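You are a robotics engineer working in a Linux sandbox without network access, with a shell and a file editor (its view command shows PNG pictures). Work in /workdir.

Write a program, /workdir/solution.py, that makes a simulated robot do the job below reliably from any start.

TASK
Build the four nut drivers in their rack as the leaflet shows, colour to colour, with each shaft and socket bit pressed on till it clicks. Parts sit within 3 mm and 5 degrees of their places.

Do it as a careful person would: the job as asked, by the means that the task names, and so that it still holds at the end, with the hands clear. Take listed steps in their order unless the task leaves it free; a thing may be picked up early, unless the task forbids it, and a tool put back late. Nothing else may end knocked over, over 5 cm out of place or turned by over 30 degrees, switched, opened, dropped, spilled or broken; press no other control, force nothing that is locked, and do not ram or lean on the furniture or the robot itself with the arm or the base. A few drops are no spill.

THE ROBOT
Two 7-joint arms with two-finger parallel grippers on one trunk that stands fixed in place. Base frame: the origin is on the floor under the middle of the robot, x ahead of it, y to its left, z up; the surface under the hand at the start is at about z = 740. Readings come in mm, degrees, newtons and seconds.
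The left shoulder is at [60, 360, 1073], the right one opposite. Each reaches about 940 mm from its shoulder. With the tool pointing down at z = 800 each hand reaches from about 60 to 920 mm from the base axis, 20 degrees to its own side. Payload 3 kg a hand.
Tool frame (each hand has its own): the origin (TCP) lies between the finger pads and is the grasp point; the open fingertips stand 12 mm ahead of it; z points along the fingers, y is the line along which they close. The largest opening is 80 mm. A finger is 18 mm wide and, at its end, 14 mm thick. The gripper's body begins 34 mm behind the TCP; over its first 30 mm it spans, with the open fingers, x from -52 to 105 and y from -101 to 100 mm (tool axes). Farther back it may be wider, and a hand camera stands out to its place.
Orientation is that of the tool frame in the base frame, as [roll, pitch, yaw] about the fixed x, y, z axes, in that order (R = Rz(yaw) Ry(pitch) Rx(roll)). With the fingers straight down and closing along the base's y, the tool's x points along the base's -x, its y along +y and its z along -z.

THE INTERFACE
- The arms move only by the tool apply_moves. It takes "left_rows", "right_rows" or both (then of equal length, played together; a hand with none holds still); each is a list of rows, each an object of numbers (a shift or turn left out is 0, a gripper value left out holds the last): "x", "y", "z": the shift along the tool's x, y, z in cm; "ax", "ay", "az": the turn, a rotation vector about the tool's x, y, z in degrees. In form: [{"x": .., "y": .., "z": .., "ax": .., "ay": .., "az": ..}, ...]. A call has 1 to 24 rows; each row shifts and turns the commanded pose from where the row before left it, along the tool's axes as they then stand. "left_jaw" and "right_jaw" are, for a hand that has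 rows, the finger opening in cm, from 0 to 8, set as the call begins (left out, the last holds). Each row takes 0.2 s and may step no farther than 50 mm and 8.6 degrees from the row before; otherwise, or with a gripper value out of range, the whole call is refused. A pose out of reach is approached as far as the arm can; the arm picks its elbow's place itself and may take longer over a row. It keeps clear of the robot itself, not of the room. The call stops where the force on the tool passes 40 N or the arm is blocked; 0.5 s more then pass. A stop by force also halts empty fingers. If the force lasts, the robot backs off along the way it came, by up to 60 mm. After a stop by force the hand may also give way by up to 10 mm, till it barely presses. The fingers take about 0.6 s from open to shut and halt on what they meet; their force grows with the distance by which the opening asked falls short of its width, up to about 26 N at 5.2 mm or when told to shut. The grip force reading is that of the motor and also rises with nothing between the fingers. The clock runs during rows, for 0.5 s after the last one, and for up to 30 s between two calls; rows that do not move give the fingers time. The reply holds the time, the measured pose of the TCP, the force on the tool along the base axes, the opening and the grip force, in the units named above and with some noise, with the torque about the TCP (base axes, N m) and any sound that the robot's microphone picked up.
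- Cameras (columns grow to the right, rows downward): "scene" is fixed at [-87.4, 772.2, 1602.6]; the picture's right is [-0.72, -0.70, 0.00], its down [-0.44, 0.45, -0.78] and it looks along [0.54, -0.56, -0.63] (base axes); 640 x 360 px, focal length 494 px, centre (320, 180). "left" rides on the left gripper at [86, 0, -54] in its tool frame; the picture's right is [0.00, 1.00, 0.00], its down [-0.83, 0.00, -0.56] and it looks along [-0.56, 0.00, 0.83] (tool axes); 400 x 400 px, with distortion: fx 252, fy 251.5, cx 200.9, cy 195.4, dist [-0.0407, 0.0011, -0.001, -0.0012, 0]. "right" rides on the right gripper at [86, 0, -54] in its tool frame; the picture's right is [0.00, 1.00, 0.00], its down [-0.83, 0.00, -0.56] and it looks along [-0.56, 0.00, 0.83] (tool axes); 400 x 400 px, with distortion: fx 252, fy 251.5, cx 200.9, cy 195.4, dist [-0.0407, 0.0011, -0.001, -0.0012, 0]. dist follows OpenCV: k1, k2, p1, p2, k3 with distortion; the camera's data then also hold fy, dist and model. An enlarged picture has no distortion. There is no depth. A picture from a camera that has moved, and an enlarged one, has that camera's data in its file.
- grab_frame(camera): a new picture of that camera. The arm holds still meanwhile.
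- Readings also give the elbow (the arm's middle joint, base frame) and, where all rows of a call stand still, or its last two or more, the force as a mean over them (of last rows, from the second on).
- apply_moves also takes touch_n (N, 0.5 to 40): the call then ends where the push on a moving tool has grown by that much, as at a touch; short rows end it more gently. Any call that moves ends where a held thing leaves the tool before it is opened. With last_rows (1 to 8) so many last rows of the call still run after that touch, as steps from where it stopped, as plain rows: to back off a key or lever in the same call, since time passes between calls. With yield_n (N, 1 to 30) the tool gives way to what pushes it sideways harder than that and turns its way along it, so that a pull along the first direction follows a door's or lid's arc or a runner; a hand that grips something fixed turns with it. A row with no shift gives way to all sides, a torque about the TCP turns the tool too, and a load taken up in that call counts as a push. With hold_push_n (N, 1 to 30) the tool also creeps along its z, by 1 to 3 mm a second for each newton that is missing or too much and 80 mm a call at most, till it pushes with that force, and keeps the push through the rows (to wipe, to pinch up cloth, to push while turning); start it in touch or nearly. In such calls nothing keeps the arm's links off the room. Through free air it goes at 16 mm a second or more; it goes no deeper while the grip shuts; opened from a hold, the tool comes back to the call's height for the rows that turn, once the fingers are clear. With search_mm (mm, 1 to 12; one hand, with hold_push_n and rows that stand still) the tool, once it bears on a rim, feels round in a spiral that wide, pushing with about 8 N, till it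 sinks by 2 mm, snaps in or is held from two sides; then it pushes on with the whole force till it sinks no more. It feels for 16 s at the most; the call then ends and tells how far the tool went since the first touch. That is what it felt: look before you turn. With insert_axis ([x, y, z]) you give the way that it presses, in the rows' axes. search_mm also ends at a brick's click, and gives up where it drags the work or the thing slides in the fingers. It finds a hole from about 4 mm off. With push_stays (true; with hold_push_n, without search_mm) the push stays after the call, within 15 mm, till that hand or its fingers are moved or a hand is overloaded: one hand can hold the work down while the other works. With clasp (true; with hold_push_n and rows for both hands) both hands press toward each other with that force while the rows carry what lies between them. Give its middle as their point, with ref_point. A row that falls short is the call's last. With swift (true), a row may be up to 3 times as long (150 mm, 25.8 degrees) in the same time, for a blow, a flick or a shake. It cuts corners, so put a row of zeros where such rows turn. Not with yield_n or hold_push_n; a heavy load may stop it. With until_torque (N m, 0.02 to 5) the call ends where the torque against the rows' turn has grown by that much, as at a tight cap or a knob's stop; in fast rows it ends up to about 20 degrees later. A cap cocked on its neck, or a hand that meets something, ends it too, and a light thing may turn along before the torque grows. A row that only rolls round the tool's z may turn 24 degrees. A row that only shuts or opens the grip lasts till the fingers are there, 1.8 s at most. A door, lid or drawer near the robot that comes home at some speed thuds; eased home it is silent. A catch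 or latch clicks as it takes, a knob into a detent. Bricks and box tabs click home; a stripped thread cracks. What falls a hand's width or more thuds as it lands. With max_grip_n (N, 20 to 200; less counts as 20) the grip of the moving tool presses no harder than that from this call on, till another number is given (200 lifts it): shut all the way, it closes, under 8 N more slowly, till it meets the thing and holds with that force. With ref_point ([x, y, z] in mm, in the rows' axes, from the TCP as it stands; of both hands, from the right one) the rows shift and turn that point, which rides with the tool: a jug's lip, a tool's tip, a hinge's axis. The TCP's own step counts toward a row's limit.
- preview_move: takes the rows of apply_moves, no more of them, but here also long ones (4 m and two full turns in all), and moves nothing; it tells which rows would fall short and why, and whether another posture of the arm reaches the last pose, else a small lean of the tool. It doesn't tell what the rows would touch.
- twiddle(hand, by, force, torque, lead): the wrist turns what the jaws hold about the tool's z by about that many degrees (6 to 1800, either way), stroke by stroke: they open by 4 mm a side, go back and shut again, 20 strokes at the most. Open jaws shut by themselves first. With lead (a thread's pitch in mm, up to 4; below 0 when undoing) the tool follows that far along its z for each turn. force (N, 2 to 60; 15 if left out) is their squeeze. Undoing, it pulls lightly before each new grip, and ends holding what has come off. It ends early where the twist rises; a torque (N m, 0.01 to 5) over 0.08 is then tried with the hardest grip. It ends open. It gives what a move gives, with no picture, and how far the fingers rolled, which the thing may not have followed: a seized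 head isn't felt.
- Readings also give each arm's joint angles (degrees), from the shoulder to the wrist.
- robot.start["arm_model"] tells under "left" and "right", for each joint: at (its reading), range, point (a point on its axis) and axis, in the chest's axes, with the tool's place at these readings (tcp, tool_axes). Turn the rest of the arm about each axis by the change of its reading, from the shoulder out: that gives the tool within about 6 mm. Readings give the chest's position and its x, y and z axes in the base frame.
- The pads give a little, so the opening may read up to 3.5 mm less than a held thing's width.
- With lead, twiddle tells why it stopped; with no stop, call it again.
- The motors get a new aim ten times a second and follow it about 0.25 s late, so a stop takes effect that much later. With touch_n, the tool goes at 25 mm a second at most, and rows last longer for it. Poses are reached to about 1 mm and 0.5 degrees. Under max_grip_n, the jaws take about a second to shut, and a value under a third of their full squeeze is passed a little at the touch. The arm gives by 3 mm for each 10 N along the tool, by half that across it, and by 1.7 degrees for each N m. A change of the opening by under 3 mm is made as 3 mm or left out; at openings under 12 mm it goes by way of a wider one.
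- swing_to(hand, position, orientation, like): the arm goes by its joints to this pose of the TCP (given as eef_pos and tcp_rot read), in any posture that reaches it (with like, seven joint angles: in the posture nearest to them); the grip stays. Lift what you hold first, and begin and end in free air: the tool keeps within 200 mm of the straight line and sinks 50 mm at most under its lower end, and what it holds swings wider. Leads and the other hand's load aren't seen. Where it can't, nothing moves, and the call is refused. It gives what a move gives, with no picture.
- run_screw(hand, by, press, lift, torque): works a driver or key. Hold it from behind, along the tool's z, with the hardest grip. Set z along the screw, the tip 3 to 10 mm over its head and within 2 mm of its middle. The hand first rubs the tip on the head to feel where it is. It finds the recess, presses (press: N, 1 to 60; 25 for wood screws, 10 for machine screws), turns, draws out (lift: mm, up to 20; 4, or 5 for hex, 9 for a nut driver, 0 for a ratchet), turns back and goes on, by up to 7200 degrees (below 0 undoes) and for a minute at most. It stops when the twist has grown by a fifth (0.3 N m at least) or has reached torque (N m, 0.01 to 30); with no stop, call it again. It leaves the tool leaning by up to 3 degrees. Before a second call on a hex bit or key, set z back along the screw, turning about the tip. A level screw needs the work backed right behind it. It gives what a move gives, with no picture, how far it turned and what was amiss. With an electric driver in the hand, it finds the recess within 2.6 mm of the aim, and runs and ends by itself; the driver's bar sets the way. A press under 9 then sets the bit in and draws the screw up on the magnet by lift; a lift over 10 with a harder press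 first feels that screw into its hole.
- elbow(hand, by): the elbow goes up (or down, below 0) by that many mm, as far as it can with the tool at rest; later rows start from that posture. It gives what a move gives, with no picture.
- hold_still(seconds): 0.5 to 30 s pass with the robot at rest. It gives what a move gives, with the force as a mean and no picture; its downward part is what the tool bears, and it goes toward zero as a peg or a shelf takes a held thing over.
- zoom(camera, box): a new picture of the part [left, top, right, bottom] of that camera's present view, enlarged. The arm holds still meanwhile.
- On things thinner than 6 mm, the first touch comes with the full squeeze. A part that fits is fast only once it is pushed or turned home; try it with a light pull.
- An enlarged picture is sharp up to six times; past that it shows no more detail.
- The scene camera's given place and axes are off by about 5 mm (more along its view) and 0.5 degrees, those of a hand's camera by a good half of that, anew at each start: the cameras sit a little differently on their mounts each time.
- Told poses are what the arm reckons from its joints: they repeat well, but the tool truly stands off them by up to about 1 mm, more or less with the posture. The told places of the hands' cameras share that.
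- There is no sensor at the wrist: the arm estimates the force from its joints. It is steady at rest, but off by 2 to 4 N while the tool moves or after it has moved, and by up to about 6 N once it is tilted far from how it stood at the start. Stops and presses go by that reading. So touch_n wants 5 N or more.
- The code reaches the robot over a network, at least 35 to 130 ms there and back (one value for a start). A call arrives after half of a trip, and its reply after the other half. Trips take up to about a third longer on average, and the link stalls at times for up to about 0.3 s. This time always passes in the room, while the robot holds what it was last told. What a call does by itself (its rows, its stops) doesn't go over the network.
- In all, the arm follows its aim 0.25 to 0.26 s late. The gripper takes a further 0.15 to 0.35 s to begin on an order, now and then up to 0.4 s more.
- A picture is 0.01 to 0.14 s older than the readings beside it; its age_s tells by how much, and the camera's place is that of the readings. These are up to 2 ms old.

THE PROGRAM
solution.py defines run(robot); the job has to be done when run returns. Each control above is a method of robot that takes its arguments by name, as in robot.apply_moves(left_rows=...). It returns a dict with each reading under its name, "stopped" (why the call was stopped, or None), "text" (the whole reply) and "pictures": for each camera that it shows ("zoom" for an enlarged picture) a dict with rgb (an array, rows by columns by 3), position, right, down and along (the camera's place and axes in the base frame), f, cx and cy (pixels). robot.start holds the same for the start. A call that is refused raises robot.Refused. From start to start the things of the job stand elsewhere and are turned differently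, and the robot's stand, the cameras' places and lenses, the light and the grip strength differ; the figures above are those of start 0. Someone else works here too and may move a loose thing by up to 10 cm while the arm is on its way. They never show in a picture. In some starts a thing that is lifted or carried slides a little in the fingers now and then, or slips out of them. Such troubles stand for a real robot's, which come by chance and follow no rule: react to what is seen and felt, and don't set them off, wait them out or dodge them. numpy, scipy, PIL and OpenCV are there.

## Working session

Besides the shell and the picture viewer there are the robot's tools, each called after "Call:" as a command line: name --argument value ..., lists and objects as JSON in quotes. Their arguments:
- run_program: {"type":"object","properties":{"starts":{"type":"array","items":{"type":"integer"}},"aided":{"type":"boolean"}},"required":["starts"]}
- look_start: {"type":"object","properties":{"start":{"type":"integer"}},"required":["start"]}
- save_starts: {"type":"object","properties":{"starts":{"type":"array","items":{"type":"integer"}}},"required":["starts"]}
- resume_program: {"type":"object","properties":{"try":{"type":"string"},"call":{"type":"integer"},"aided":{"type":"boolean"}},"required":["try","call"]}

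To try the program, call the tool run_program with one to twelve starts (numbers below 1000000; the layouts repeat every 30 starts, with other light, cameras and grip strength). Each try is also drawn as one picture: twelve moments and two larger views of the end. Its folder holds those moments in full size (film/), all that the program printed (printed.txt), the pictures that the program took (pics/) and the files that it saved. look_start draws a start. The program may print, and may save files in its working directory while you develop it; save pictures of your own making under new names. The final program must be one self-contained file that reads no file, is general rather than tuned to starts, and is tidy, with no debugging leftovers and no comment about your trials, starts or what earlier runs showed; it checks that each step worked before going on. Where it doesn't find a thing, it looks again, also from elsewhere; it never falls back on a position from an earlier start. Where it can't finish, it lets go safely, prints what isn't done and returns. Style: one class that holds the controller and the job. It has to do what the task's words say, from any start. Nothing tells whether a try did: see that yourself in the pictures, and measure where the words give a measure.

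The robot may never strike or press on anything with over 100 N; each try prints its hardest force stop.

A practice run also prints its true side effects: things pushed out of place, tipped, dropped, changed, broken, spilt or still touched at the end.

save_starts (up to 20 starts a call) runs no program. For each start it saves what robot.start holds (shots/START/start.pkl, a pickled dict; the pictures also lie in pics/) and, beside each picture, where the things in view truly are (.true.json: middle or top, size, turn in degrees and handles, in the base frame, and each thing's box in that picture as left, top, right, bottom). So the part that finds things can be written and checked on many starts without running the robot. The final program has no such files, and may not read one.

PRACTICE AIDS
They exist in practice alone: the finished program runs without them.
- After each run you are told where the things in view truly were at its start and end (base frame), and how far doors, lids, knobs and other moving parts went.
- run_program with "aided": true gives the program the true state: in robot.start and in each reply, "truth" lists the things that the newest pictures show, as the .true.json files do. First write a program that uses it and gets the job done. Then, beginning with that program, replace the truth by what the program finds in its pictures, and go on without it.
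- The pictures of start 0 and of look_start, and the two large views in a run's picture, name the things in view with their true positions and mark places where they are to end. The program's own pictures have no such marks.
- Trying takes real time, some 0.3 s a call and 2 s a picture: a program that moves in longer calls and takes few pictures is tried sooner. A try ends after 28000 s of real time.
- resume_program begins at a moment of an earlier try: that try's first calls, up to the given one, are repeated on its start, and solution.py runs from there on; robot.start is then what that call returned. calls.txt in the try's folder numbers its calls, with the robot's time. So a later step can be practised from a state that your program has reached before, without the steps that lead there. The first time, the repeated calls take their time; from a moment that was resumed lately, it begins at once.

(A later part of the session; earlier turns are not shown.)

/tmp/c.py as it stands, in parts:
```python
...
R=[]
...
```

```bash
cd /workdir && cat src/d_base.py; cat dev.py x5.py | head -150
```

```text
class Setback(Exception):
    """A step did not work out."""


class Builder:
    """Drives the two arms and does the job."""

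    def __init__(self, robot):
        self.robot, self.now = robot, dict(robot.start)
        self.aim = {hand: self.pose(hand) for hand in SIDE}
        self.chain = {hand: arm_chain(robot.start, hand) for hand in SIDE}
        self.lens = {}
        for hand in SIDE:
            picture = robot.start['pictures'][hand]
            camera = np.array(picture['position']), np.column_stack([picture[k] for k in ('right', 'down', 'along')])
            self.lens[hand] = SimpleNamespace(mount=compose(inverse(self.pose(hand)), camera), f=picture['f'],
                                              centre=np.array([picture['cx'], picture['cy']]), trim=ORIGIN)
        self.sounds = ''
        self.board = self.rack = None
        self.in_doubt = False  # whether the rack, or what is in it, may have been moved
        self.clutter = np.zeros((0, 5, 3))
        self.held = {hand: None for hand in SIDE}
        self.balks = {hand: [] for hand in SIDE}  # places that a hand has set out for in vain
        self.misgrips = []  # tool poses at which a grasp has failed
        # A part's state is 'unseen', 'loose', 'held' or 'seated'; home tells that it was pressed home when last let go.
        fresh = dict(state='unseen', home=False, searches=0, refusals=0, missed_at=ORIGIN[0])
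        self.parts = {(kind, colour): model(kind, colour, **fresh) for kind in KINDS for colour in COLOURS}

    # ------------------------------------------------------------ readings and plain moves

    def pose(self, hand):
        return (np.array(self.now[hand + '_eef_pos'], float),
                Rotation.from_euler('xyz', self.now[hand + '_tcp_rot'], degrees=True).as_matrix())

    def width(self, hand):
        return self.now[hand + '_width']

    def joints(self, hand):
        return np.radians([self.now[hand + '_joint angles']])

    def command(self, hand, control, /, **arguments):
        """One call that moves a hand. Returns why it was stopped, or None; notices a part that has left the fingers."""
        reply = control(**arguments)
        self.now.update(reply)
        self.sounds += str(reply.get('heard') or '')
        for holder, hold in self.held.items():
            if hold and self.width(holder) < 5:
                self.held[holder], self.aim[hand] = None, self.pose(hand)
                if not self.held[OTHER[holder]]:
                    below = self.pose(holder)[0] * (1, 1, 0) + TABLE * EZ
                    hold.part.pose, hold.part.state = posed(hold.part, below, EX), 'unseen'
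                raise Setback('it slipped out of the fingers')
        return reply['stopped']

    def play(self, hand, rows, **options):
        return self.command(hand, self.robot.apply_moves, **{hand + '_rows': rows}, **options)

    def swing(self, hand, goal, q):
        """Goes through rows of joint angles to a pose; by halves, if one swing would stray or tilt a part too far."""
        chain, n = self.chain[hand], len(q)
        (p, R), direct = forward(chain, q)[:2], forward(chain, np.linspace(q[0], q[-1], n))[0]
        wide = (np.linalg.norm(p - np.linspace(p[0], p[-1], n), axis=1).max() > 170
                or min(p[0, 2], p[-1, 2]) - p[:, 2].min() > 35 or np.linalg.norm(p - direct, axis=1).max() > 14
                or self.held[hand] and angle(R[1:, :, 2], R[:-1, :, 2]).sum() > 55)
        if wide or not self.swing_once(hand, goal, q[-1]):
            if n < 3:
                self.move(hand, goal)
            else:
                self.swing(hand, (p[n // 2], R[n // 2]), q[:n // 2 + 1])
                self.swing(hand, goal, q[n // 2:])

    def swing_once(self, hand, goal, q):
        """One swing to a pose in a given posture; tells whether the robot took it on."""
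        turned = Rotation.from_matrix(goal[1]).as_euler('xyz', degrees=True)
        try:
            stopped = self.command(hand, self.robot.swing_to, hand=hand, position=goal[0].tolist(),
                                   orientation=turned.tolist(), like=np.degrees(q).tolist())
        except self.robot.Refused:
            self.log('swing refused', np.degrees(q))
            return False
        self.aim[hand] = self.pose(hand)
        self.in_doubt |= bool(stopped)
        if stopped or apart(self.pose(hand), goal, 5, 3):
            raise Setback(f'the {hand} hand was stopped: {stopped or "it fell short"}')
        self.aim[hand] = goal
        return True

    def drive(self, hand, *poses, step=45., pause=0, **options):
        """Moves straight through the poses, step mm a row at most. Returns why it was stopped, or None."""
        rows, path = [], [self.aim[hand]]
        for p, R in list(poses) + [(poses or path)[-1]] * pause:
            p0, R0 = path[-1]
            swing = rotvec(R0.T @ R)
            n = int(max(np.linalg.norm(p - p0) / step, np.linalg.norm(swing) / 8.5)) + 1
            for k in range(1, n + 1):
                shift = path[-1][1].T @ (p - p0) / n / 10
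                rows.append(dict(zip(('x', 'y', 'z', 'ax', 'ay', 'az'), map(float, (*shift, *swing / n)))))
                path.append((p0 + (p - p0) * k / n, R0 @ turn(swing, np.linalg.norm(swing) * k / n)))
        pressing = 'hold_push_n' in options
        for first in range(0, len(rows), 24):
            stopped = self.play(hand, rows[first:first + 24], **options)
            (p, R), (at, Rat) = path[min(first + 24, len(rows))], self.pose(hand)
            short = not pressing and apart((p, R), (at, Rat), 10, 5)
            if stopped or short:
                break
        # The rows count from the commanded pose, which the readings follow loosely, and the arm gives under a push.
        if stopped:
            self.aim[hand] = at, Rat
        elif pressing or short or np.linalg.norm(at - p) > 3:
            push = -Rat[:, 2] @ self.now[hand + '_contact_force']
            self.aim[hand] = backed((at, Rat), -GIVE * push * (push > 5))
        else:
            gain, twist = .3 + .4 * min(1, np.linalg.norm(p - path[0][0]) / 200), rotvec(R.T @ Rat)
            self.aim[hand] = p + gain * (at - p), R @ turn(twist, .25 * np.linalg.norm(twist))
        return stopped or ('the arm fell short' if short else None)

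    def move(self, hand, *poses, **options):
        """A drive that has to arrive."""
        stopped = self.drive(hand, *poses, **options)
        if stopped:
            self.in_doubt = True
            raise Setback(f'the {hand} hand was stopped: {stopped}')

    def settle(self, hand, pose, within=.5):
        """Goes to a nearby pose, again and again till the hand reads close to it."""
        for _ in range(5):
            self.move(hand, pose, step=12)
            if np.linalg.norm((self.pose(hand)[0] - pose[0])[:2]) < within:
                return

    def draw_back(self, hand, by):
        self.move(hand, backed(self.aim[hand], min(by, 12)), step=6)
        if by > 12:
            self.move(hand, backed(self.aim[hand], by - 12), step=20)

    def jaws(self, hand, opening):
        if abs(self.width(hand) - opening) > 1.5:
            self.play(hand, [{'x': 0.}], **{hand + '_jaw': float(np.clip(opening, 0, 80)) / 10})

    # ------------------------------------------------------------ cameras

    def view(self, hand, picture):
        rgb, centre = picture['rgb'], np.array([picture['cx'], picture['cy']], float)
        if picture.get('dist') is not None:
            lens, plain = (np.array([[picture['f'], 0, centre[0]], [0, fy, centre[1]], [0, 0, 1]])
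                           for fy in (picture.get('fy', picture['f']), picture['f']))
            rgb = cv2.undistort(rgb, lens, np.array(picture['dist'], float), None, plain)
        grown = np.array([-1, 1])[:, None]
        screens = [solids(self.pose(hand), gripper_boxes(self.width(hand))[:6] + .3 * grown),
                   solids(self.pose(OTHER[hand]), gripper_boxes(self.width(OTHER[hand])) + 1.5 * grown)]
        if self.rack:
            screens += [solids(self.rack, [((-22, -128, 0), (22, 128, RACK_TOP - 2))]), solids(self.board, [STAND])]
        told = np.array(picture['position']), np.column_stack([picture[k] for k in ('right', 'down', 'along')])
        eye, R = compose(compose(self.pose(hand), self.lens[hand].trim), compose(inverse(self.pose(hand)), told))
        return SimpleNamespace(rgb=rgb.astype(np.float32), f=picture['f'], centre=centre, eye=eye, axes=R.T,
                               channels={}, doubt=.4, screens=np.concatenate(screens))

    def glance(self, hand):
        return self.view(hand, self.robot.grab_frame(camera=hand)['pictures'][hand])

    def close_up(self, hand, points, rim):
        """An enlarged picture that holds the points with rim mm around them."""
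        lens, points = self.lens[hand], np.atleast_2d(points)
        eye, R = compose(self.pose(hand), lens.mount)
        camera = SimpleNamespace(eye=eye, axes=R.T, f=lens.f, centre=lens.centre)
        pixels = project(camera, points)
        low, high = pixels.min(0), pixels.max(0)
        size = int(np.clip((high - low).max() + 2 * rim * scale(camera, points.mean(0)), 64, 400))
        left, top = np.clip((low + high - size) / 2, 0, 400 - size).astype(int).tolist()
        reply = self.robot.zoom(camera=hand, box=[left, top, left + size, top + size])
        return self.view(hand, reply['pictures']['zoom'])

    def calibrate(self, hand):
        """Finds how a camera sits off its told place, by the hand's own pads and two rack holes seen from two sides."""
        lines = np.array([[(6.4, 9.7, 11.7), (8.7, 9, -5.3), EY], [(8.7, 7.8, -5.4), (-8.5, 7.8, -5.3), EY],
                          [(6.4, 9.6, 11.6), (6.4, 0, 11.6), EZ], [(-8.5, 7.8, -5.2), (-8.5, 0, -5.2), -EZ]])
        lines[:, :2, 1] += self.width(hand) / 2
        sightings, sides = [], [1, -1]
        for yaw in (0, 180):
            self.travel(hand, (to_world(self.rack, (0, 64 * SIDE[hand], 270)), turn(EZ, yaw) @ DOWN))
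            pose, doubt = self.pose(hand), (np.eye(3), (4, 4, 4), (.01, .01, .01))
            for side in sides.copy():
                pad = model('lines', 'dark', pose, doubt, lines=lines * (1, side, 1), pivot=lines[0, 1] * (1, side, 1))
                if self.sight(pad, self.close_up(hand, to_world(pose, pad.lines[:, 0]), 7), 7, pose, sightings):
                    sides.remove(side)
            holes = [model('rack', 'dark', self.rack, doubt, holes=[y], pivot=np.array([0, y, RACK_TOP]))
                     for y in HOLE_Y.values() if y * SIDE[hand] > 0]
            view = self.close_up(hand, [middle(hole) for hole in holes], 30)
            for hole in holes:
                self.sight(hole, view, 12, pose, sightings)

        def misses(x):
            """How badly the sightings fit, given the camera's shift and turn and the rack's level shift and turn."""
            R, rows = turn(x[3:6], np.linalg.norm(x[3:6])), []
            rack = self.rack[0] + (*x[6:8], 0), turn(EZ, x[8]) @ self.rack[1]
            for thing, at, sight in sightings:
                is_pad = thing.kind == 'lines'
                spot = thing.pivot if is_pad else to_local(at, to_world(rack, thing.pivot))
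                rows.append(np.cross(R @ sight, spot - eye - x[:3]) / (.1 if is_pad else .3))
            return np.concatenate(rows + [x / (3, 3, 3, .4, .4, .4, 20, 20, 5)])

        eye = self.lens[hand].mount[0]
        x = least_squares(misses, np.zeros(9), loss='soft_l1', f_scale=3).x
        self.log('calibrate', hand, x, len(sightings))
        R = turn(x[3:6], np.linalg.norm(x[3:6]))
        self.lens[hand].trim = eye + x[:3] - R @ eye, R

    @staticmethod
    def sight(thing, view, reach, pose, sightings):
        """Notes the direction, in the frame of the tool at a pose, in which a thing shows; tells whether it does."""
        slide(thing, view, reach)
        fit([thing], [view])
        if quality(thing) > .5:
            sightings.append((thing, pose, unit(middle(thing) - view.eye) @ pose[1]))
        return quality(thing) > .5


# ======== development harness
import warnings; warnings.simplefilter('ignore')
import pickle, json, time, sys, copy, traceback
np.set_printoptions(precision=2, suppress=True, linewidth=220)
class Tap:
    def __init__(s, robot):
        s.r = robot; s.Refused = robot.Refused; s.start = dict(robot.start); s.n = 0; s.truth = {}
        s.take(robot.start)
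    def take(s, r):
        for t in r.get('truth') or (): s.truth[t['name']] = t
    def __getattr__(s, k):
        f = getattr(s.r, k)
        def g(**kw):
            s.n += 1; r = f(**kw); s.take(r)
            if r.get('stopped') and 'changed by as much' not in r['stopped']: print('#%d v0 t%.0f STOPPED:' % (s.n, r['t']), k, r['stopped'], r['left_contact_force'], r['right_contact_force'], file=LOG, flush=True)
            return r
        return g
def fmt(x):
    if isinstance(x, SimpleNamespace) and hasattr(x, 'kind'):
        return '<%s %s %s %s ax %s m %s>' % (x.colour, x.kind, getattr(x, 'state', ''), None if x.pose is None else middle(x), None if x.pose is None else x.pose[1][:, 2], [None if m is None else round(m, 2) for m in x.match])
    if isinstance(x, tuple) and len(x) == 2 and getattr(x[1], 'shape', 0) == (3, 3):
        return '(%s %s)' % (x[0], Rotation.from_matrix(x[1]).as_euler('xyz', degrees=True).round(1))
    if isinstance(x, (list, tuple)): return '[' + ' '.join(fmt(v) for v in x) + ']'
    if isinstance(x, (float, np.floating)): return '%.2f' % x
    return str(x)
LOG = open('log.txt', 'w') if __name__ != 'vt' and 'vt.py' not in sys.argv[0] else sys.stdout
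class Dev(Builder):
    def __init__(s, robot):
        super().__init__(Tap(robot)); s.nv = 0
    def view(s, hand, picture):
        v = super().view(hand, picture); v.n = s.nv; v.hand = hand; s.nv += 1
        d = dict(vars(v)); d['rgb'] = cv2.imencode('.png', v.rgb.astype(np.uint8))[1]; d['channels'] = {}
        d['world'] = s.state(); d['truth'] = s.robot.truth
        pickle.dump(d, open('v%03d.pkl' % v.n, 'wb'))
        return v
    def state(s):
        return {k: getattr(s, k) for k in ('board', 'rack', 'clutter', 'held', 'parts', 'lens', 'aim', 'chain')} | {'now': {k: v for k, v in s.now.items() if k != 'pictures'}}
    def log(s, tag, *a):
        tr = ''
        for x in a[:1]:
            if isinstance(x, SimpleNamespace) and hasattr(x, 'kind'):
                t = s.robot.truth.get('%s %s %s' % (x.colour, 'socket' if x.kind == 'bit' else 'driver', x.kind))
                if t and x.pose is not None: tr = ' TRUE %s tilt %s err %s' % (t['centre'], t['tilt'], ends(x).mean(0) - t['centre'])
        print('#%d v%d t%.0f %s:' % (s.robot.n, s.nv - 1, s.now['t'], tag), *[fmt(x) for x in a], tr, file=LOG, flush=True)
    def say(s, h, tag=''):
        n = s.now; s.log(tag, h, n[h + '_eef_pos'], n[h + '_tcp_rot'], 'F', n[h + '_contact_force'], 'w', n[h + '_width'], 'J', np.round(n[h + '_joint angles']).astype(int), s.sounds, (n['stopped'] or '')[:70])
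    def swing(s, hand, pose, qs):
        q0, t, q, n0 = s.joints(hand)[0], s.now['t'], qs[-1], s.robot.n
        try: super().swing(hand, pose, qs)
        finally:
            d = np.degrees(s.joints(hand) - q)[0]; late = s.now['t'] - t - np.degrees(abs(q - q0)).max() / 40
            if s.robot.n == n0 + 1 and (abs(d).max() > 10 or s.now['stopped']): s.say(hand, '  swing (IK diff %s late %.1f)' % (d.round(), late))
    def route(s, hand, goal):
        way = super().route(hand, goal)
        if not way: s.log('no way', hand, goal); pickle.dump((s.state(), hand, goal), open('noway%d.pkl' % s.robot.n, 'wb'))
        return way
def run(robot):
    d = Dev(robot)
    try: d.work()
    except Exception: traceback.print_exc(file=LOG); traceback.print_exc()
    print(' '.join('%s%s:%s' % (c[0], k[0], p.state) for (k, c), p in d.parts.items() if p.state != 'seated'), 't', d.now['t'], 'cpu', time.process_time())
```

```bash
cd /workdir && python - <<'E'
import pickle,numpy as np
d=pickle.load(open('runs/039_start229/v083.pkl','rb'))
n=d['world']['now']
for k in n:
    if k not in('text','truth'): print(k,n[k])
E
grep -n "^HOVER\|HOVER =" src/*.py
cat > solution.py <<'E'
import numpy as np
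from scipy.spatial.transform import Rotation
import pickle
def run(robot):
    n=pickle.loads(bytes.fromhex(NOW))
    def show(tag):
        for cam in ('scene','right'):
            r=robot.grab_frame(camera=cam)
            for t in r.get('truth') or ():
                if t['name']=='yellow socket bit': print(tag,cam,r.get('t'),t['centre'],t['tilt'])
    s=robot.start
    print('start',s['t'],s['right_eef_pos'],s['right_tcp_rot'],s['left_eef_pos'],'goal',n)
    show('a')
    p=np.array(s['right_eef_pos']); R=Rotation.from_euler('xyz',s['right_tcp_rot'],degrees=True).as_matrix()
    d=R.T@(np.array(n)-p)/10
    print('way',d)
    for k in range(6):
        r=robot.apply_moves(right_rows=[dict(zip('xyz',map(float,d/6)))])
        print(k,r['t'],r['right_eef_pos'],r['right_contact_force'],r.get('heard'))
        show(k)
    r=robot.hold_still(seconds=2); print(r.get('heard')); show('end')
E
python - <<'E'
import pickle
d=pickle.load(open('/workdir/runs/039_start229/v083.pkl','rb'))
p=[float(x) for x in d['world']['now']['right_eef_pos']]
open('/workdir/solution.py','a').write('NOW=%r\n'%pickle.dumps(p).hex())
E
tail -2 solution.py
```

```text
stopped None
t 652.0
left_eef_pos [400.8, 559.5, 1060.1]
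left_tcp_rot [-179.9, 0.0, -180.0]
left_contact_force [0.7, 1.8, 1.1]
left_torque [-0.23, 0.09, 0.06]
left_width 79.9
left_gripper_force 0.0
left_joint angles [-11.3, -27.5, -18.0, 146.8, -9.4, 59.9, -22.7]
left_elbow [-20.1, 370.0, 1390.0]
right_eef_pos [361.8, -233.8, 805.1]
right_tcp_rot [170.8, -16.5, 27.5]
right_contact_force [1.0, -4.3, 1.3]
right_torque [0.41, 0.27, 0.24]
right_width 26.2
right_gripper_force 0.0
right_joint angles [-12.4, 8.9, 24.2, 158.2, -121.6, 9.2, -74.6]
right_elbow [188.0, -353.0, 1373.9]
chest position [-0.1, -0.1, 1072.9]
chest axes [[1.0, 0.0, 0.0], [0.0, 1.0, 0.0], [0.0, 0.0, 1.0]]
arm_model {'left': {'at': [20.57, -2.06, 5.76, 128.45, 0.25, 53.62, 26.21], 'range': [[-164.0, 164.0], [-99.0, 99.0], [-164.0, 164.0], [6.0, 174.0], [-164.0, 164.0], [-33.0, 179.0], [-209.0, 119.0]], 'point': [[60.0, 360.0, 0.0], [60.0, 360.0, 0.0], [49.4, 364.0, 315.8], [123.2, 327.4, 318.8], [444.4, 169.2, 157.3], [444.4, 169.2, 157.3], [523.4, 130.4, 50.3]], 'axis': [[0.0, 0.0, -1.0], [0.3514, 0.9362, 0.0], [0.0337, -0.0126, -0.9994], [0.4435, 0.8963, 0.0036], [-0.7224, 0.355, 0.5934], [0.4411, 0.8974, 0.0001], [0.0002, -0.0002, 1.0]], 'slides': [False, False, False, False, False, False, False], 'tcp': [523.4, 130.4, -49.7], 'tool_axes': [[-1.0, -0.0006, 0.0002], [-0.0006, 1.0, 0.0002], [-0.0002, 0.0002, -1.0]]}, 'right': {'at': [5.58, -22.47, 4.75, 148.07, 2.28, 54.41, 8.55], 'range': [[-164.0, 164.0], [-99.0, 99.0], [-164.0, 164.0], [6.0, 174.0], [-164.0, 164.0], [-33.0, 179.0], [-209.0, 119.0]], 'point': [[60.0, -360.0, 0.0], [60.0, -360.0, 0.0], [-60.2, -371.7, 292.0], [14.7, -357.6, 323.4], [370.2, -300.1, 166.6], [370.2, -300.1, 166.6], [457.1, -286.9, 59.5]], 'axis': [[0.0, 0.0, 1.0], [-0.0972, 0.9953, 0.0], [-0.3805, -0.0371, 0.9241], [-0.173, 0.9844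, -0.0317], [0.8033, 0.1224, -0.5828], [-0.1502, 0.9887, 0.0007], [-0.0011, 0.0005, -1.0]], 'slides': [False, False, False, False, False, False, False], 'tcp': [457.0, -286.8, -40.5], 'tool_axes': [[-1.0, -0.0015, 0.0011], [-0.0015, 1.0, 0.0005], [-0.0011, 0.0005, -1.0]]}}
left joints allow a turn about the tool's z of [230.0, -200.0]
right joints allow a turn about the tool's z of [200.0, -140.0]
left_mean force [0.65, 1.77, 1.0]
right_mean force [1.1, -4.02, 1.24]
stopped in row 7 (right hand) the force on the tool changed by as much as was asked; the commanded pose now lies on the row's line, as far along as the tool got
stopped in row 18 (right hand) the force on the tool changed by as much as was asked; the commanded pose now lies on the row's line, as far along as the tool got
stopped in row 17 (right hand) the force on the tool changed by as much as was asked; the commanded pose now lies on the row's line, as far along as the tool got
stops so far 1, the hardest at 40 N
stopped in row 1 (right hand) the force on the tool passed its limit at 40 N (the readings are from after the stop); the commanded pose is now the measured one
stopped in row 17 (left hand) the force on the tool changed by as much as was asked; the commanded pose now lies on the row's line, as far along as the tool got
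stopped in row 9 (left hand) the force on the tool changed by as much as was asked (hand on the other arm); the commanded pose now lies on the row's line, as far along as the tool got
stopped in row 6 (left hand) the force on the tool changed by as much as was asked (hand on the other arm); the commanded pose now lies on the row's line, as far along as the tool got
stopped in row 18 (left hand) the force on the tool changed by as much as was asked; the commanded pose now lies on the row's line, as far along as the tool got
heard thud
src/a_geom.py:33:HOVER = 45  # how far a hand stays back from a grasp before and after it
    r=robot.hold_still(seconds=2); print(r.get('heard')); show('end')
NOW='80049520000000000000005d94284740769ccccccccccd47c06d39999999999a47408928cccccccccd652e'
```

```bash
cd /workdir && grep -n "STOPPED\|SETBACK" runs/039_start229/log.txt | head -8 | cut -c1-300; python - <<'E'
import pickle,glob
prev=None
for f in sorted(glob.glob('/workdir/runs/039_start229/v0[0-8]*.pkl')):
    n=pickle.load(open(f,'rb'))['world']['now']
    s=(n.get('stops so far'), n.get('heard'))
    if s!=prev: print(f[-8:],n['t'],s)
    prev=s
E
```

```text
72:#174 v0 t269 STOPPED: apply_moves stopped in row 1 (right hand): the force on the tool passed its limit at 40 N (the readings are from after the stop); the commanded pose is now the measured one [-0.5, -0.2, 1.1] [-0.2, 0.6, 0.6]
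73:#174 v42 t269 SETBACK: build it slipped out of the fingers  
103:#267 v56 t396 SETBACK: build the fingers met something  
161:#451 v83 t652 SETBACK: build it is not where it was  
229:#652 v157 t1013 SETBACK: search it is nowhere to be seen  
239:#728 v184 t1154 SETBACK: identify there is no place to look from  
242:#734 v187 t1161 SETBACK: identify there is no place to look from  
243:#739 v189 t1169 SETBACK: identify there is no place to look from  
v000.pkl 3.2 (None, None)
v043.pkl 275.3 ('1, the hardest at 40 N', None)
v067.pkl 508.7 ('1, the hardest at 40 N', 'snap')
v083.pkl 652.0 ('1, the hardest at 40 N', 'thud')
```

Call:
resume_program --try "039_start229" --call 448 --aided true

```text
start 229: the program ran to its end; ended at 659 s after 23 calls; force stops 1, the hardest at 40 N; side effects: nd tip1 on the floor; picture: runs/040_start229/film.png
truly, at the start (base frame, mm): red driver handle middle [530.0, -395.0, 762.0], turned -90.0 degrees; yellow driver handle middle [530.0, 90.0, 762.0], turned -90.0 degrees; green driver handle middle [530.0, -330.0, 762.0], turned -90.0 degrees; blue driver handle middle [530.0, 155.0, 762.0], turned -90.0 degrees; red driver shaft middle [420.0, 40.0, 800.0], turned -90.0 degrees; red socket bit middle [418.0, -91.0, 755.0], turned 161.0 degrees; yellow driver shaft middle [420.0, -60.0, 800.0], turned -90.0 degrees; yellow socket bit middle [371.0, -242.0, 752.0], turned -168.0 degrees; green driver shaft middle [420.0, 90.0, 800.0], turned -90.0 degrees; green socket bit middle [614.0, 37.0, 757.0], turned -164.0 degrees; blue driver shaft middle [420.0, -10.0, 800.0], turned -90.0 degrees; blue socket bit middle [612.0, -100.0, 758.0], turned 143.0 degrees; driver rack middle [545.0, -120.0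, 772.0], turned -90.0 degrees; driver board middle [500.0, -120.0, 762.0], turned -90.0 degrees; nut driver leaflet middle [820.0, -92.0, 873.0], turned -86.0 degrees
truly, at the end (base frame, mm): red driver handle middle [545.0, -24.0, 808.0], turned -30.0 degrees; yellow driver handle middle [545.0, -88.0, 808.0], turned -120.0 degrees; green driver handle middle [545.0, -152.0, 808.0], turned -30.0 degrees; blue driver handle middle [544.0, -216.0, 808.0], turned -120.0 degrees; red driver shaft middle [545.0, -24.0, 870.0], turned -75.0 degrees; yellow driver shaft middle [545.0, -88.0, 870.0], turned -106.0 degrees; green driver shaft middle [545.0, -152.0, 870.0], turned -74.0 degrees; green socket bit middle [612.0, 37.0, 757.0], turned -166.0 degrees; blue driver shaft middle [544.0, -216.0, 870.0], turned -45.0 degrees; blue socket bit middle [481.0, -285.0, 758.0], turned 90.0 degrees; driver board middle [500.0, -120.0, 762.0], turned -90.0 degrees; driver rack middle [545.0, -120.0, 772.0], turned -90.0 degrees
start 649.8 [361.7, -233.8, 875.0] [170.5, -16.7, 27.8] [400.8, 559.3, 1060.1] goal [361.8, -233.8, 805.1]
a scene None [370.0, -242.0, 751.0] 116
a right None [370.0, -242.0, 751.0] 116
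way [-2.00017732 -1.10084294  6.60663572]
0 650.9 [362.1, -234.0, 863.6] [1.1, -3.3, 1.3] None
0 scene None [370.0, -242.0, 751.0] 116
0 right None [370.0, -242.0, 751.0] 116
1 651.8 [362.1, -233.5, 851.9] [1.2, -2.6, 0.9] None
1 scene None [370.0, -242.0, 751.0] 116
1 right None [370.0, -242.0, 751.0] 116
2 652.8 [362.6, -233.6, 840.1] [-0.1, -2.9, 1.3] None
2 scene None [370.0, -242.0, 751.0] 116
2 right None [370.0, -242.0, 751.0] 116
3 653.8 [361.5, -233.8, 828.7] [0.2, -2.3, 0.0] None
3 scene None [358.0, -249.0, 747.0] 89
3 right None [338.0, -263.0, 747.0] 90
4 654.7 [361.5, -234.2, 816.9] [1.7, -3.1, 1.0] thud
4 scene None [251.0, -218.0, 149.0] 172
5 655.6 [361.8, -234.1, 805.2] [-1.0, -1.1, 0.2] thud
None
```

```bash
cd /workdir && cp old/final_038.py solution.py && python sm.py 39.229 150 200 | cut -c1-330; echo; python sm.py 39.220 505 625 | cut -c1-300
```

```text
#152 v39 t242 compare: <yellow handle held [544.0 -87.9 847.2] ax [0. -0. 1.] m [np.float64(0.8), np.float64(0.7)]> <dark rack [545.3 -86.5 794.9] ax [-0. -0. 1.] m [np.float64(0.5), np.float64(0.8)]> [[-0.0 -0.0 0.2] [-0.4 1.1 -0.1]] TRUE [544.0, -8
#152 v39 t242 grip: [0.8 -0.7 80.] [0.3 0. 81.3] [-0. -0. -1.] [1.1 0.9 -0.0]
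#155 v39 t249 touch -0.3: right [545.7 -85.3 841.6] [-179.8 0.0 -135.0] F [-0.1 -1.3 0.2] w 24.8 STOP17
#159 v40 t252 sits: <yellow handle [546.1 -87.8 802.1] ax [-0.0 -0.0 1.] m [np.float64(0.8)]> [2.3 0.3 -0.8] [0.8 0.4] TRUE [545.0, -88.0, 808.0] tilt 0 err [1.1 0.0 -0.8]
#159 v40 t252 plan: <green handle loose [525.0 -325.3 761.8] ax [1. 0. 0.0] m [np.float64(0.8)]> right True -9.1 ([538.9 -326.3 768.0] [170. 0.9 -179.7]) 34.0 55.0 [55. -0. 6.] TRUE [530.0, -330.0, 762.0] tilt 90 err [0. 4.7 -0.0]
#164 v41 t259 refit: <green handle loose [525.7 -329.7 761.5] ax [1. 0. -0.0] m [np.float64(0.8)]> ([484.0 -325.5 761.2] [-0.1 -89.1 -179.6]) TRUE [530.0, -330.0, 762.0] tilt 90 err [0.7 0.2 -0.4]
#164 v41 t259 refit: <green handle loose [525.6 -329.8 761.6] ax [1. 0. -0.0] m [np.float64(0.8)]> ([489.5 -325.4 761.3] [-0.1 -89.1 -179.6]) TRUE [530.0, -330.0, 762.0] tilt 90 err [0.6 0.2 -0.3]
#164 v41 t259 plan: <green handle loose [525.6 -329.8 761.6] ax [1. 0. -0.0] m [np.float64(0.8)]> right True -12.8 ([529.7 -330.9 768.0] [170. -0.4 -179.8]) 34.0 45.0 [45. 0. 6.5] TRUE [530.0, -330.0, 762.0] tilt 90 err [0.6 0.2 -0.3]
#168 v42 t262 refit: <green handle loose [525.4 -329.7 761.4] ax [1. 0.0 -0.0] m [np.float64(0.9)]> ([484.6 -329.9 761.9] [-179.6 -89.6 -0.2]) TRUE [530.0, -330.0, 762.0] tilt 90 err [0.4 0.3 -0.6]
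#168 v42 t262 refit: <green handle loose [525.4 -329.7 761.4] ax [1. 0.0 -0.0] m [np.float64(0.9)]> ([484.1 -329.9 761.9] [-179.6 -89.6 -0.2]) TRUE [530.0, -330.0, 762.0] tilt 90 err [0.4 0.3 -0.6]
#172 v42 t267 grip: right [529.5 -331.0 768.3] [170.1 -1.0 -179.5] F [0.5 2.5 1.4] w 24.8
#174 v0 t269 STOPPED: apply_moves STOP1
#174 v42 t269 SETBACK: build it slipped out of the fingers
#179 v43 t275 strays: <green handle unseen [532. -332.7 740.] ax [1. 0. 0.] m [np.float64(0.9)]> [[0.2 [528.8 -322.3 757.]]] TRUE [531.0, -329.0, 762.0] tilt 90 err [6. -3.7 -22.]
#184 v45 t282 identify: <green handle [526.4 -326.7 760.7] ax [1. 0.0 0.] m [np.float64(0.7), np.float64(0.7)]> [[h 0.7] [h 0.7] [h 0.7] [h 0.7]] 2.1 TRUE [531.0, -329.0, 762.0] tilt 90 err [0.4 2.2 -1.2]
#184 v45 t282 found: <green handle [526.7 -326.6 762.] ax [1. 0.0 0.] m [np.float64(0.7), np.float64(0.6)]> TRUE [531.0, -329.0, 762.0] tilt 90 err [0.7 2.4 -0.]
#184 v45 t282 plan: <green handle loose [526.7 -326.6 762.] ax [1. 0.0 0.] m [np.float64(0.9)]> right True -11.2 ([540.7 -327.5 767.9] [170. 0. -179.4]) 34.0 55.0 [55. -0. 6.] TRUE [531.0, -329.0, 762.0] tilt 90 err [0.7 2.4 -0.]
#188 v46 t291 refit: <green handle loose [526.7 -327.9 761.7] ax [1. 0.0 -0.0] m [np.float64(0.7)]> ([485.7 -327.0 761.9] [-0.4 -90. -179.]) TRUE [531.0, -329.0, 762.0] tilt 90 err [0.7 1.1 -0.3]
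#188 v46 t291 refit: <green handle loose [526.7 -327.9 761.7] ax [1. 0.0 -0.0] m [np.float64(0.7)]> ([485.7 -327.0 761.9] [-0.4 -90. -179.]) TRUE [531.0, -329.0, 762.0] tilt 90 err [0.7 1.1 -0.3]
#191 v46 t296 grip: right [541.0 -329.0 767.5] [170.0 -0.9 -179.7] F [-0.5 -1.0 1.4] w 24.8
#193 v46 t298 meeting: [([520.4 -297.7 909.] [-180. 75. -90.])] -5.2

#508 v91 t729 touch 7.4: left [594.5 77.4 946.7] [179.9 -0.2 135.0] F [-1.4 2.5 2.6] w 11.3 STOP5
#509 v91 t731 turn 6.6: left [594.4 77.2 945.9] [-179.9 0.2 158.9] F [-2.1 1.3 11.7] w 11.3
#510 v91 t732 turn 6.0: left [594.5 76.3 945.3] [179.8 0.2 -177.1] F [-1.7 1.3 11.8] w 11.3
#511 v91 t734 turn 0.7: left [593.9 74.8 940.0] [179.6 0.4 -152.9] F [-2.7 3.3 9.8] w 11.3 snap
#512 v91 t735 eased 0.9: left [593.4 75.2 940.2] [179.5 0.2 -152.9] F [-3.3 3.3 0.8] w 11.3 snap
#516 v92 t738 sits: <red bit [594.7 77.1 920.5] ax [-0.0 -0.0 1.] m [np.float64(0.9)]> [1.5 -0.6 -0.4] [0.9 0.9] TRUE [595.0, 77.0, 923.0] tilt 1 err [-0.2 0.1 -0.9]
#516 v92 t738 plan: <blue bit loose [468.0 -251.0 758.1] ax [0.9 -0.4 -0.] m []> right False -6.5 ([469.4 -251.6 762.6] [180. 0. -116.4]) 37.0 12.5 [-0. 12.5 4.5] TRUE [468.0, -252.0, 758.0] tilt 90 err [1.4 0.3 0.1]
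#520 v93 t747 refit: <blue bit loose [467.0 -249.0 758.1] ax [0.9 -0.4 -0.] m [np.float64(0.0)]> ([458.2 -246.1 758.1] [-179. -90. -27.4]) TRUE [521.0, -234.0, 758.0] tilt 90 err [-52.5 -15.6 0.1]
#520 v93 t747 refit: <blue bit loose [469.8 -251.6 758.1] ax [0.9 -0.4 -0.] m [np.float64(0.0)]> ([459.5 -246.8 758.1] [-179. -90. -27.4]) TRUE [521.0, -234.0, 758.0] tilt 90 err [-49.7 -18.3 0.1]
#520 v93 t747 SETBACK: build it is not where it was
#523 v94 t751 strays: <blue bit unseen [468.0 -251.0 758.1] ax [0.9 -0.4 -0.] m [np.float64(0.0)]> [[0.1 [520.5 -230.4 757.]]] TRUE [521.0, -234.0, 758.0] tilt 90 err [-51.6 -17.6 0.1]
#529 v96 t759 identify: <blue bit [520.9 -232.8 757.9] ax [-0.4 0.8 -0.] m [np.float64(0.9), np.float64(0.9)]> [[b 0.3] [b 0.3] [b 0.4] [b 0.9]] -0.7 TRUE [521.0, -234.0, 758.0] tilt 90 err [-0.7 2.5 -0.0]
#529 v96 t759 found: <blue bit [520.9 -232.8 758.1] ax [0.4 -0.8 0.] m [np.float64(0.9), np.float64(0.9)]> TRUE [521.0, -234.0, 758.0] tilt 90 err [0.6 -0.1 0.1]
#529 v96 t759 plan: <blue bit loose [520.9 -232.8 758.1] ax [0.4 -0.8 0.] m [np.float64(0.0)]> right True -4.4 ([516.4 -224.2 762.6] [-180. 0. 117.6]) 23.2 1.3 [1.3 0. 4.5] TRUE [521.0, -234.0, 758.0] tilt 90 err [0.6 -0.1 0.1]
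#534 v97 t770 refit: <blue bit loose [521.2 -232.4 758.1] ax [0.4 -0.8 -0.] m [np.float64(0.9)]> ([515.8 -223.0 758.1] [-0.3 -90. 117.8]) TRUE [521.0, -234.0, 758.0] tilt 90 err [0.9 0.2 0.1]
#534 v97 t770 refit: <blue bit loose [521.2 -232.4 758.1] ax [0.4 -0.8 -0.] m [np.float64(0.9)]> ([515.8 -223.0 758.1] [-0.3 -90. 117.8]) TRUE [521.0, -234.0, 758.0] tilt 90 err [0.9 0.2 0.1]
#536 v97 t774 touched: right [517.6 -223.9 765.0] [179.7 -0.1 117.8] F [-0.9 0.2 0.1] w 23.2 snap STOP9
#538 v97 t776 touched: right [516.8 -224.0 765.4] [-179.8 -0.1 117.8] F [-0.4 0.3 -0.6] w 23.2 snap STOP3
#539 v97 t777 SETBACK: build the fingers met something
#545 v98 t785 strays: <blue bit unseen [521.2 -232.4 758.1] ax [0.4 -0.8 -0.] m [np.float64(0.9)]> [[0.2 [520.4 -232.3 757.]]] TRUE [520.0, -235.0, 758.0] tilt 90 err [1.9 1.2 0.1]
#551 v100 t793 identify: <blue bit [520.4 -232.8 757.6] ax [-0.4 0.8 0.] m [np.float64(0.9), np.float64(0.9)]> [[b 0.4] [b 0.5] [b 0.5] [b 0.9]] -0.7 TRUE [520.0, -235.0, 758.0] tilt 90 err [-0.2 3.4 -0.3]
#551 v100 t793 found: <blue bit [520.4 -232.9 758.1] ax [0.4 -0.8 -0.] m [np.float64(0.9), np.float64(0.9)]> TRUE [520.0, -235.0, 758.0] tilt 90 err [1.1 0.7 0.1]
#551 v100 t793 plan: <blue bit loose [520.4 -232.9 758.1] ax [0.4 -0.8 -0.] m [np.float64(0.9)]> right True -12.4 ([516.0 -224.2 762.6] [180. -0. 117.2]) 23.2 1.3 [1.3 0. 4.5] TRUE [520.0, -235.0, 758.0] tilt 90 err [1.1 0.7 0.1]
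#556 v101 t804 refit: <blue bit loose [520.7 -232.1 758.0] ax [0.4 -0.8 -0.] m [np.float64(0.8)]> ([515.4 -223.1 758.1] [-159.5 -90. -83.3]) TRUE [520.0, -235.0, 758.0] tilt 90 err [1.4 1.5 0.0]
#556 v101 t804 refit: <blue bit loose [520.5 -232.1 758.1] ax [0.4 -0.8 -0.] m [np.float64(0.9)]> ([515.2 -222.6 758.1] [-159.5 -90. -83.3]) TRUE [520.0, -235.0, 758.0] tilt 90 err [1.2 1.4 0.1]
#560 v101 t809 touched: right [515.8 -224.1 765.3] [-180.0 -0.1 117.7] F [-0.4 0.3 1.3] w 22.7 snap STOP8
#562 v101 t812 touched: right [516.7 -223.6 765.1] [-180.0 -0.1 117.7] F [0.0 0.7 1.1] w 22.7 snap STOP3
#563 v101 t812 SETBACK: build the fingers met something
#569 v102 t820 strays: <blue bit unseen [520.5 -232.1 758.1] ax [0.4 -0.8 -0.] m [np.float64(0.9)]> [[0.2 [520.7 -232.5 757.]]] TRUE [520.0, -235.0, 758.0] tilt 90 err [1.2 1.4 0.1]
#575 v104 t828 identify: <blue bit [520.7 -232.8 757.5] ax [-0.4 0.8 0.] m [np.float64(0.9), np.float64(0.9)]> [[b 0.5] [b 0.5] [b 0.6] [b 0.9]] -0.7 TRUE [520.0, -235.0, 758.0] tilt 90 err [0.0 3.4 -0.5]
#575 v104 t828 found: <blue bit [520.7 -232.9 758.1] ax [0.4 -0.8 -0.] m [np.float64(0.9), np.float64(0.9)]> TRUE [520.0, -235.0, 758.0] tilt 90 err [1.4 0.7 0.1]
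#575 v104 t828 plan: <blue bit loose [520.7 -232.9 758.1] ax [0.4 -0.8 -0.] m [np.float64(0.9)]> right True -20.4 ([516.2 -224.2 762.6] [180. -0. 117.3]) 23.2 1.3 [1.3 0. 4.5] TRUE [520.0, -235.0, 758.0] tilt 90 err [1.4 0.7 0.1]
#580 v105 t839 refit: <blue bit loose [520.7 -232.3 758.0] ax [0.4 -0.8 -0.] m [np.float64(0.8)]> ([515.6 -223.1 758.1] [-176.5 -90. -66.2]) TRUE [520.0, -235.0, 758.0] tilt 90 err [1.4 1.3 0.0]
#580 v105 t839 refit: <blue bit loose [520.7 -232.3 758.0] ax [0.4 -0.8 -0.] m [np.float64(0.8)]> ([515.6 -223.1 758.1] [-176.5 -90. -66.2]) TRUE [520.0, -235.0, 758.0] tilt 90 err [1.4 1.3 0.0]
#583 v105 t844 touched: right [516.0 -224.0 765.2] [-179.9 0.0 117.9] F [0.5 -0.1 1.4] w 23.0 snap STOP8
#585 v105 t846 touched: right [516.3 -223.9 765.2] [180.0 -0.2 117.8] F [-0.5 -0.1 0.5] w 23.0 snap STOP3
#586 v105 t846 SETBACK: build the fingers met something
#592 v106 t854 strays: <blue bit unseen [520.7 -232.3 758.0] ax [0.4 -0.8 -0.] m [np.float64(0.8)]> [[0.2 [520.6 -232.4 757.]]] TRUE [520.0, -235.0, 758.0] tilt 90 err [1.4 1.3 0.0]
#598 v108 t862 identify: <blue bit [520.6 -232.8 757.8] ax [-0.4 0.8 0.] m [np.float64(0.9), np.float64(0.9)]> [[b 0.3] [b 0.5] [b 0.8] [b 0.9]] -0.7 TRUE [520.0, -235.0, 758.0] tilt 90 err [-0.0 3.4 -0.1]
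#598 v108 t862 found: <blue bit [520.6 -232.8 758.1] ax [0.4 -0.8 -0.] m [np.float64(0.9), np.float64(0.9)]> TRUE [520.0, -235.0, 758.0] tilt 90 err [1.3 0.7 0.1]
#598 v108 t862 plan: <blue bit loose [520.6 -232.8 758.1] ax [0.4 -0.8 -0.] m [np.float64(0.8)]> right True -28.4 ([516.1 -224.2 762.6] [180. -0. 117.3]) 23.2 1.3 [1.3 0. 4.5] TRUE [520.0, -235.0, 758.0] tilt 90 err [1.3 0.7 0.1]
#603 v109 t874 refit: <blue bit loose [520.6 -232.1 758.0] ax [0.4 -0.8 -0.] m [np.float64(0.8)]> ([515.5 -223.1 758.1] [-175.1 -90. -67.6]) TRUE [520.0, -235.0, 758.0] tilt 90 err [1.3 1.5 0.0]
#603 v109 t874 refit: <blue bit loose [520.6 -232.1 758.0] ax [0.4 -0.8 -0.] m [np.float64(0.8)]> ([515.3 -222.6 758.1] [-175.1 -90. -67.6]) TRUE [520.0, -235.0, 758.0] tilt 90 err [1.3 1.5 0.0]
#606 v109 t878 touched: right [516.3 -224.0 765.4] [179.9 -0.2 118.1] F [-0.5 -0.2 1.5] w 23.5 snap STOP9
#608 v109 t881 touched: right [515.6 -224.3 765.0] [179.9 -0.2 117.6] F [-0.4 -0.6 0.9] w 23.5 snap STOP3
#609 v109 t882 SETBACK: build the fingers met something
#615 v110 t889 strays: <blue bit unseen [520.6 -232.1 758.0] ax [0.4 -0.8 -0.] m [np.float64(0.8)]> [[0.2 [520.7 -232.1 757.]]] TRUE [520.0, -235.0, 758.0] tilt 90 err [1.3 1.5 0.0]
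#621 v112 t897 identify: <blue bit [520.9 -232.7 757.9] ax [-0.4 0.8 0.] m [np.float64(0.9), np.float64(0.9)]> [[b 0.3] [b 0.5] [b 0.5] [b 0.9]] -0.7 TRUE [520.0, -235.0, 758.0] tilt 90 err [0.2 3.5 -0.0]
#621 v112 t897 found: <blue bit [520.9 -232.8 758.1] ax [0.4 -0.8 0.] m [np.float64(0.9), np.float64(0.9)]> TRUE [520.0, -235.0, 758.0] tilt 90 err [1.6 0.8 0.1]
#621 v112 t897 plan: <blue bit loose [520.9 -232.8 758.1] ax [0.4 -0.8 0.] m [np.float64(0.8)]> right True -36.4 ([516.4 -224.1 762.6] [-180. 0. 117.5]) 23.2 1.3 [1.3 0. 4.5] TRUE [520.0, -235.0, 758.0] tilt 90 err [1.6 0.8 0.1]
```

```bash
cd /workdir && python sm.py 39.220 621 700 | cut -c1-260; python vt.py 39.220 4 94 96 97 101; sed -n 1,60p src/a_geom.py
```

```text
#621 v112 t897 identify: <blue bit [520.9 -232.7 757.9] ax [-0.4 0.8 0.] m [np.float64(0.9), np.float64(0.9)]> [[b 0.3] [b 0.5] [b 0.5] [b 0.9]] -0.7 TRUE [520.0, -235.0, 758.0] tilt 90 err [0.2 3.5 -0.0]
#621 v112 t897 found: <blue bit [520.9 -232.8 758.1] ax [0.4 -0.8 0.] m [np.float64(0.9), np.float64(0.9)]> TRUE [520.0, -235.0, 758.0] tilt 90 err [1.6 0.8 0.1]
#621 v112 t897 plan: <blue bit loose [520.9 -232.8 758.1] ax [0.4 -0.8 0.] m [np.float64(0.8)]> right True -36.4 ([516.4 -224.1 762.6] [-180. 0. 117.5]) 23.2 1.3 [1.3 0. 4.5] TRUE [520.0, -235.0, 758.0] tilt 90 err [1.6 0.8 0.1]
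#626 v113 t908 refit: <blue bit loose [520.3 -232.5 758.1] ax [0.4 -0.8 -0.] m [np.float64(0.9)]> ([515.8 -223.0 758.1] [-0.7 -90. 118.2]) TRUE [520.0, -235.0, 758.0] tilt 90 err [1.0 1.1 0.1]
#626 v113 t908 refit: <blue bit loose [520.3 -232.5 758.1] ax [0.4 -0.8 -0.] m [np.float64(0.9)]> ([515.8 -223.0 758.1] [-0.7 -90. 118.2]) TRUE [520.0, -235.0, 758.0] tilt 90 err [1.0 1.1 0.1]
#632 v113 t914 touched: right [515.4 -224.0 765.2] [180.0 0.0 117.3] F [-0.3 0.3 2.5] w 23.2 snap STOP8
#634 v113 t917 touched: right [515.9 -223.7 765.2] [-179.9 -0.1 117.8] F [-0.4 0.1 1.3] w 23.2 snap STOP3
#635 v113 t918 SETBACK: build the fingers met something
#641 v114 t925 strays: <blue bit unseen [520.3 -232.5 758.1] ax [0.4 -0.8 -0.] m [np.float64(0.9)]> [[0.2 [520.1 -231.7 757.]]] TRUE [520.0, -235.0, 758.0] tilt 90 err [1.0 1.1 0.1]
#647 v116 t933 identify: <blue bit [520.7 -233.0 757.2] ax [-0.4 0.8 -0.] m [np.float64(0.9), np.float64(0.9)]> [[b 0.5] [b 0.5] [b 0.8] [b 0.9]] -0.7 TRUE [520.0, -235.0, 758.0] tilt 90 err [0.0 3.3 -0.7]
#647 v116 t933 found: <blue bit [520.7 -233.0 758.1] ax [0.4 -0.8 0.] m [np.float64(0.9), np.float64(0.9)]> TRUE [520.0, -235.0, 758.0] tilt 90 err [1.4 0.6 0.1]
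#647 v116 t933 plan: <blue bit loose [520.7 -233.0 758.1] ax [0.4 -0.8 0.] m [np.float64(0.9)]> right True -44.4 ([516.3 -224.4 762.6] [-180. 0. 117.3]) 23.2 1.3 [1.3 0. 4.5] TRUE [520.0, -235.0, 758.0] tilt 90 err [1.4 0.6 0.1]
#652 v117 t945 refit: <blue bit loose [520.8 -232.4 758.0] ax [0.4 -0.8 -0.] m [np.float64(0.8)]> ([515.7 -223.2 758.1] [-0.3 -90. 117.6]) TRUE [520.0, -235.0, 758.0] tilt 90 err [1.5 1.2 0.0]
#652 v117 t945 refit: <blue bit loose [520.8 -232.4 758.0] ax [0.4 -0.8 -0.] m [np.float64(0.8)]> ([515.7 -223.2 758.1] [-0.3 -90. 117.6]) TRUE [520.0, -235.0, 758.0] tilt 90 err [1.5 1.2 0.0]
#655 v117 t949 grip: right [516.6 -224.3 764.4] [-179.8 0.0 118.1] F [-2.7 0.4 6.8] w 17.6 snap
#657 v117 t951 meeting: [([572.5 -260.5 909.] [180. 88. -110.])] -4.8
#668 v118 t973 slid: <blue bit held [574.5 -254.0 917.9] ax [0.0 0.0 1.] m [np.float64(0.8)]> 0 0.4 TRUE [575.0, -254.0, 920.0] tilt 2 err [-0.4 -0.0 -0.5]
#669 v119 t973 offered: <blue bit held [574.9 -254.1 918.5] ax [0.0 0.0 1.] m [np.float64(0.3), np.float64(0.8)]> [-0.5 -0.4 0.1] [-1. -0. -0.] [0.8 1.4 -0.7] TRUE [575.0, -254.0, 920.0] tilt 2 err [-0.0 -0.0 0.0]
#672 v119 t978 grip: left [574.2 -255.1 933.8] [178.3 0.5 -20.1] F [-0.3 2.7 2.9] w 17.3 snap
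#682 v119 t996 observer: ([548.7 -292.6 1017.8] [-179.9 36. -105.]) 0
#683 v120 t996 slid: <blue bit held [596.5 -114.1 959.1] ax [0. -0. 1.] m [np.float64(0.3), np.float64(0.8)]> 0 0.9 TRUE [597.0, -114.0, 960.0] tilt 1 err [-0.4 -0.1 0.6]
#686 v122 t997 compare: <blue bit held [596.1 -114.2 937.8] ax [-0.0 0.0 1.] m [np.float64(0.7), np.float64(0.9)]> <blue driver [595.0 -116.2 851.9] ax [0. -0. 1.] m [np.float64(0.7), np.float64(0.8)]> [[-0.2 -0.1 0.0] [0.5 1.0 -0.5]] TRUE [597.0, -1
#686 v122 t997 grip: [0.4 -0.5 26.8] [0.2 -0. 25.5] [0. 0. -1.] [-1.4 -2.4 -0.0]
#692 v122 t1004 touch 6.7: left [596.3 -116.5 943.5] [179.8 0.1 135.1] F [-0.5 3.7 2.9] w 17.3 STOP5
#693 v122 t1006 turn 5.6: left [596.5 -116.8 942.4] [180.0 0.1 159.0] F [-1.6 4.5 11.2] w 17.3
#694 v122 t1008 turn 1.7: left [596.4 -117.0 938.5] [-180.0 0.1 -177.4] F [-2.1 2.1 10.9] w 17.3
#695 v122 t1009 press -1.5: left [596.8 -117.8 935.3] [-179.8 0.4 -177.3] F [-1.9 1.9 21.3] w 17.3 snap
#696 v122 t1010 eased -1.2: left [595.6 -116.6 935.6] [179.9 -0.2 -177.2] F [-1.2 1.6 5.5] w 17.3 snap
#700 v123 t1014 sits: <blue bit [595.3 -115.2 919.2] ax [0. 0.0 1.] m [np.float64(0.9)]> [-1.2 -1.3 -1.7] [0.9 0.9] TRUE [595.0, -116.0, 923.0] tilt 1 err [0.3 0.7 -2.2]
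"""Builds the four nut drivers in their rack: handles, then shafts, then socket bits.

Lengths are in mm, angles in degrees, forces in N. A pose is a pair (position, rotation matrix), or a stack of such.
A part's own z runs from its base, the end that goes in first (butt, round pin, square hole), to its top.
"""
import itertools
from types import SimpleNamespace

import cv2
import numpy as np
from scipy.optimize import least_squares
from scipy.spatial.transform import Rotation

EX, EY, EZ = np.eye(3)
LEVEL = EX, EY
SIDE = {'left': 1, 'right': -1}
OTHER = {'left': 'right', 'right': 'left'}
COLOURS = ('yellow', 'green', 'red', 'blue')
KINDS = ('handle', 'shaft', 'bit')

# The kit. Places are given from the middle of the board's top, or from the middle of the rack's foot.
TABLE, BOARD_TOP, LYING = 740, 749, 757  # the last is about the height of a lying part's axis
BOARD = (-120, -315, -9), (120, 315, 0)
STAND = (-94, 38, 0), (-66, 232, 35)
RACK = ((-22, -128, 0), (22, 128, 46)), ((-42, -140, 0), (42, 140, 4.5))
PEG_Y = -60, -110, -160, -210
CRADLE_Y = {'red': -275, 'yellow': 210, 'green': -210, 'blue': 275}
STAND_Y = {'red': 160, 'yellow': 60, 'green': 210, 'blue': 110}
HOLE_Y = {'red': 96, 'yellow': 32, 'green': -32, 'blue': -96}
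HOLE_RADIUS, HOLE_FLOOR, RACK_TOP = 13.8, 13, 46
BIT_RADIUS = {'red': 6.1, 'yellow': 6.85, 'green': 7.65, 'blue': 9.1}

HOVER = 45  # how far a hand stays back from a grasp before and after it
USUAL_PITCHES = range(-36, 37, 12)  # how far the fingers may lean in their own plane to grip a part
ALL_PITCHES = sorted({*range(-36, 37, 4), *range(-84, 85, 12)})
TRUNK = 205  # how far elbow and wrist have to stay from the trunk's axis
GIVE = .45  # how far an arm gives for each N that it pushes with

# Heights along each kind of part: its length, the middle of its colour, how far it goes in, and its base's height in
# a finished driver; where it is gripped from the top, from the side with the top left free, and just to be moved.
SIZES = {'handle': SimpleNamespace(length=92, middle=41, depth=33, base=0,
                                   top_grip=81, side_grips=(55, 45, 35, 25), any_grips=(46, 34, 58, 20, 80)),
         'shaft': SimpleNamespace(length=96, middle=47, depth=32, base=60,
                                  top_grip=64, side_grips=(39, 32), any_grips=(47, 39, 55, 31, 63, 85)),
         'bit': SimpleNamespace(length=25, middle=11, depth=8, base=148,
                                top_grip=25, side_grips=(1.3,), any_grips=(12.5, 6.5, 18.5, 1.5, 23.5))}


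# ---------------------------------------------------------------- geometry

def unit(v):
    v = np.asarray(v, float)
    return v / np.maximum(np.linalg.norm(v, axis=-1, keepdims=True), 1e-12)


def turn(axis, degrees):
    return Rotation.from_rotvec(unit(axis) * np.asarray(degrees, float)[..., None], degrees=True).as_matrix()


def rotvec(R):
```

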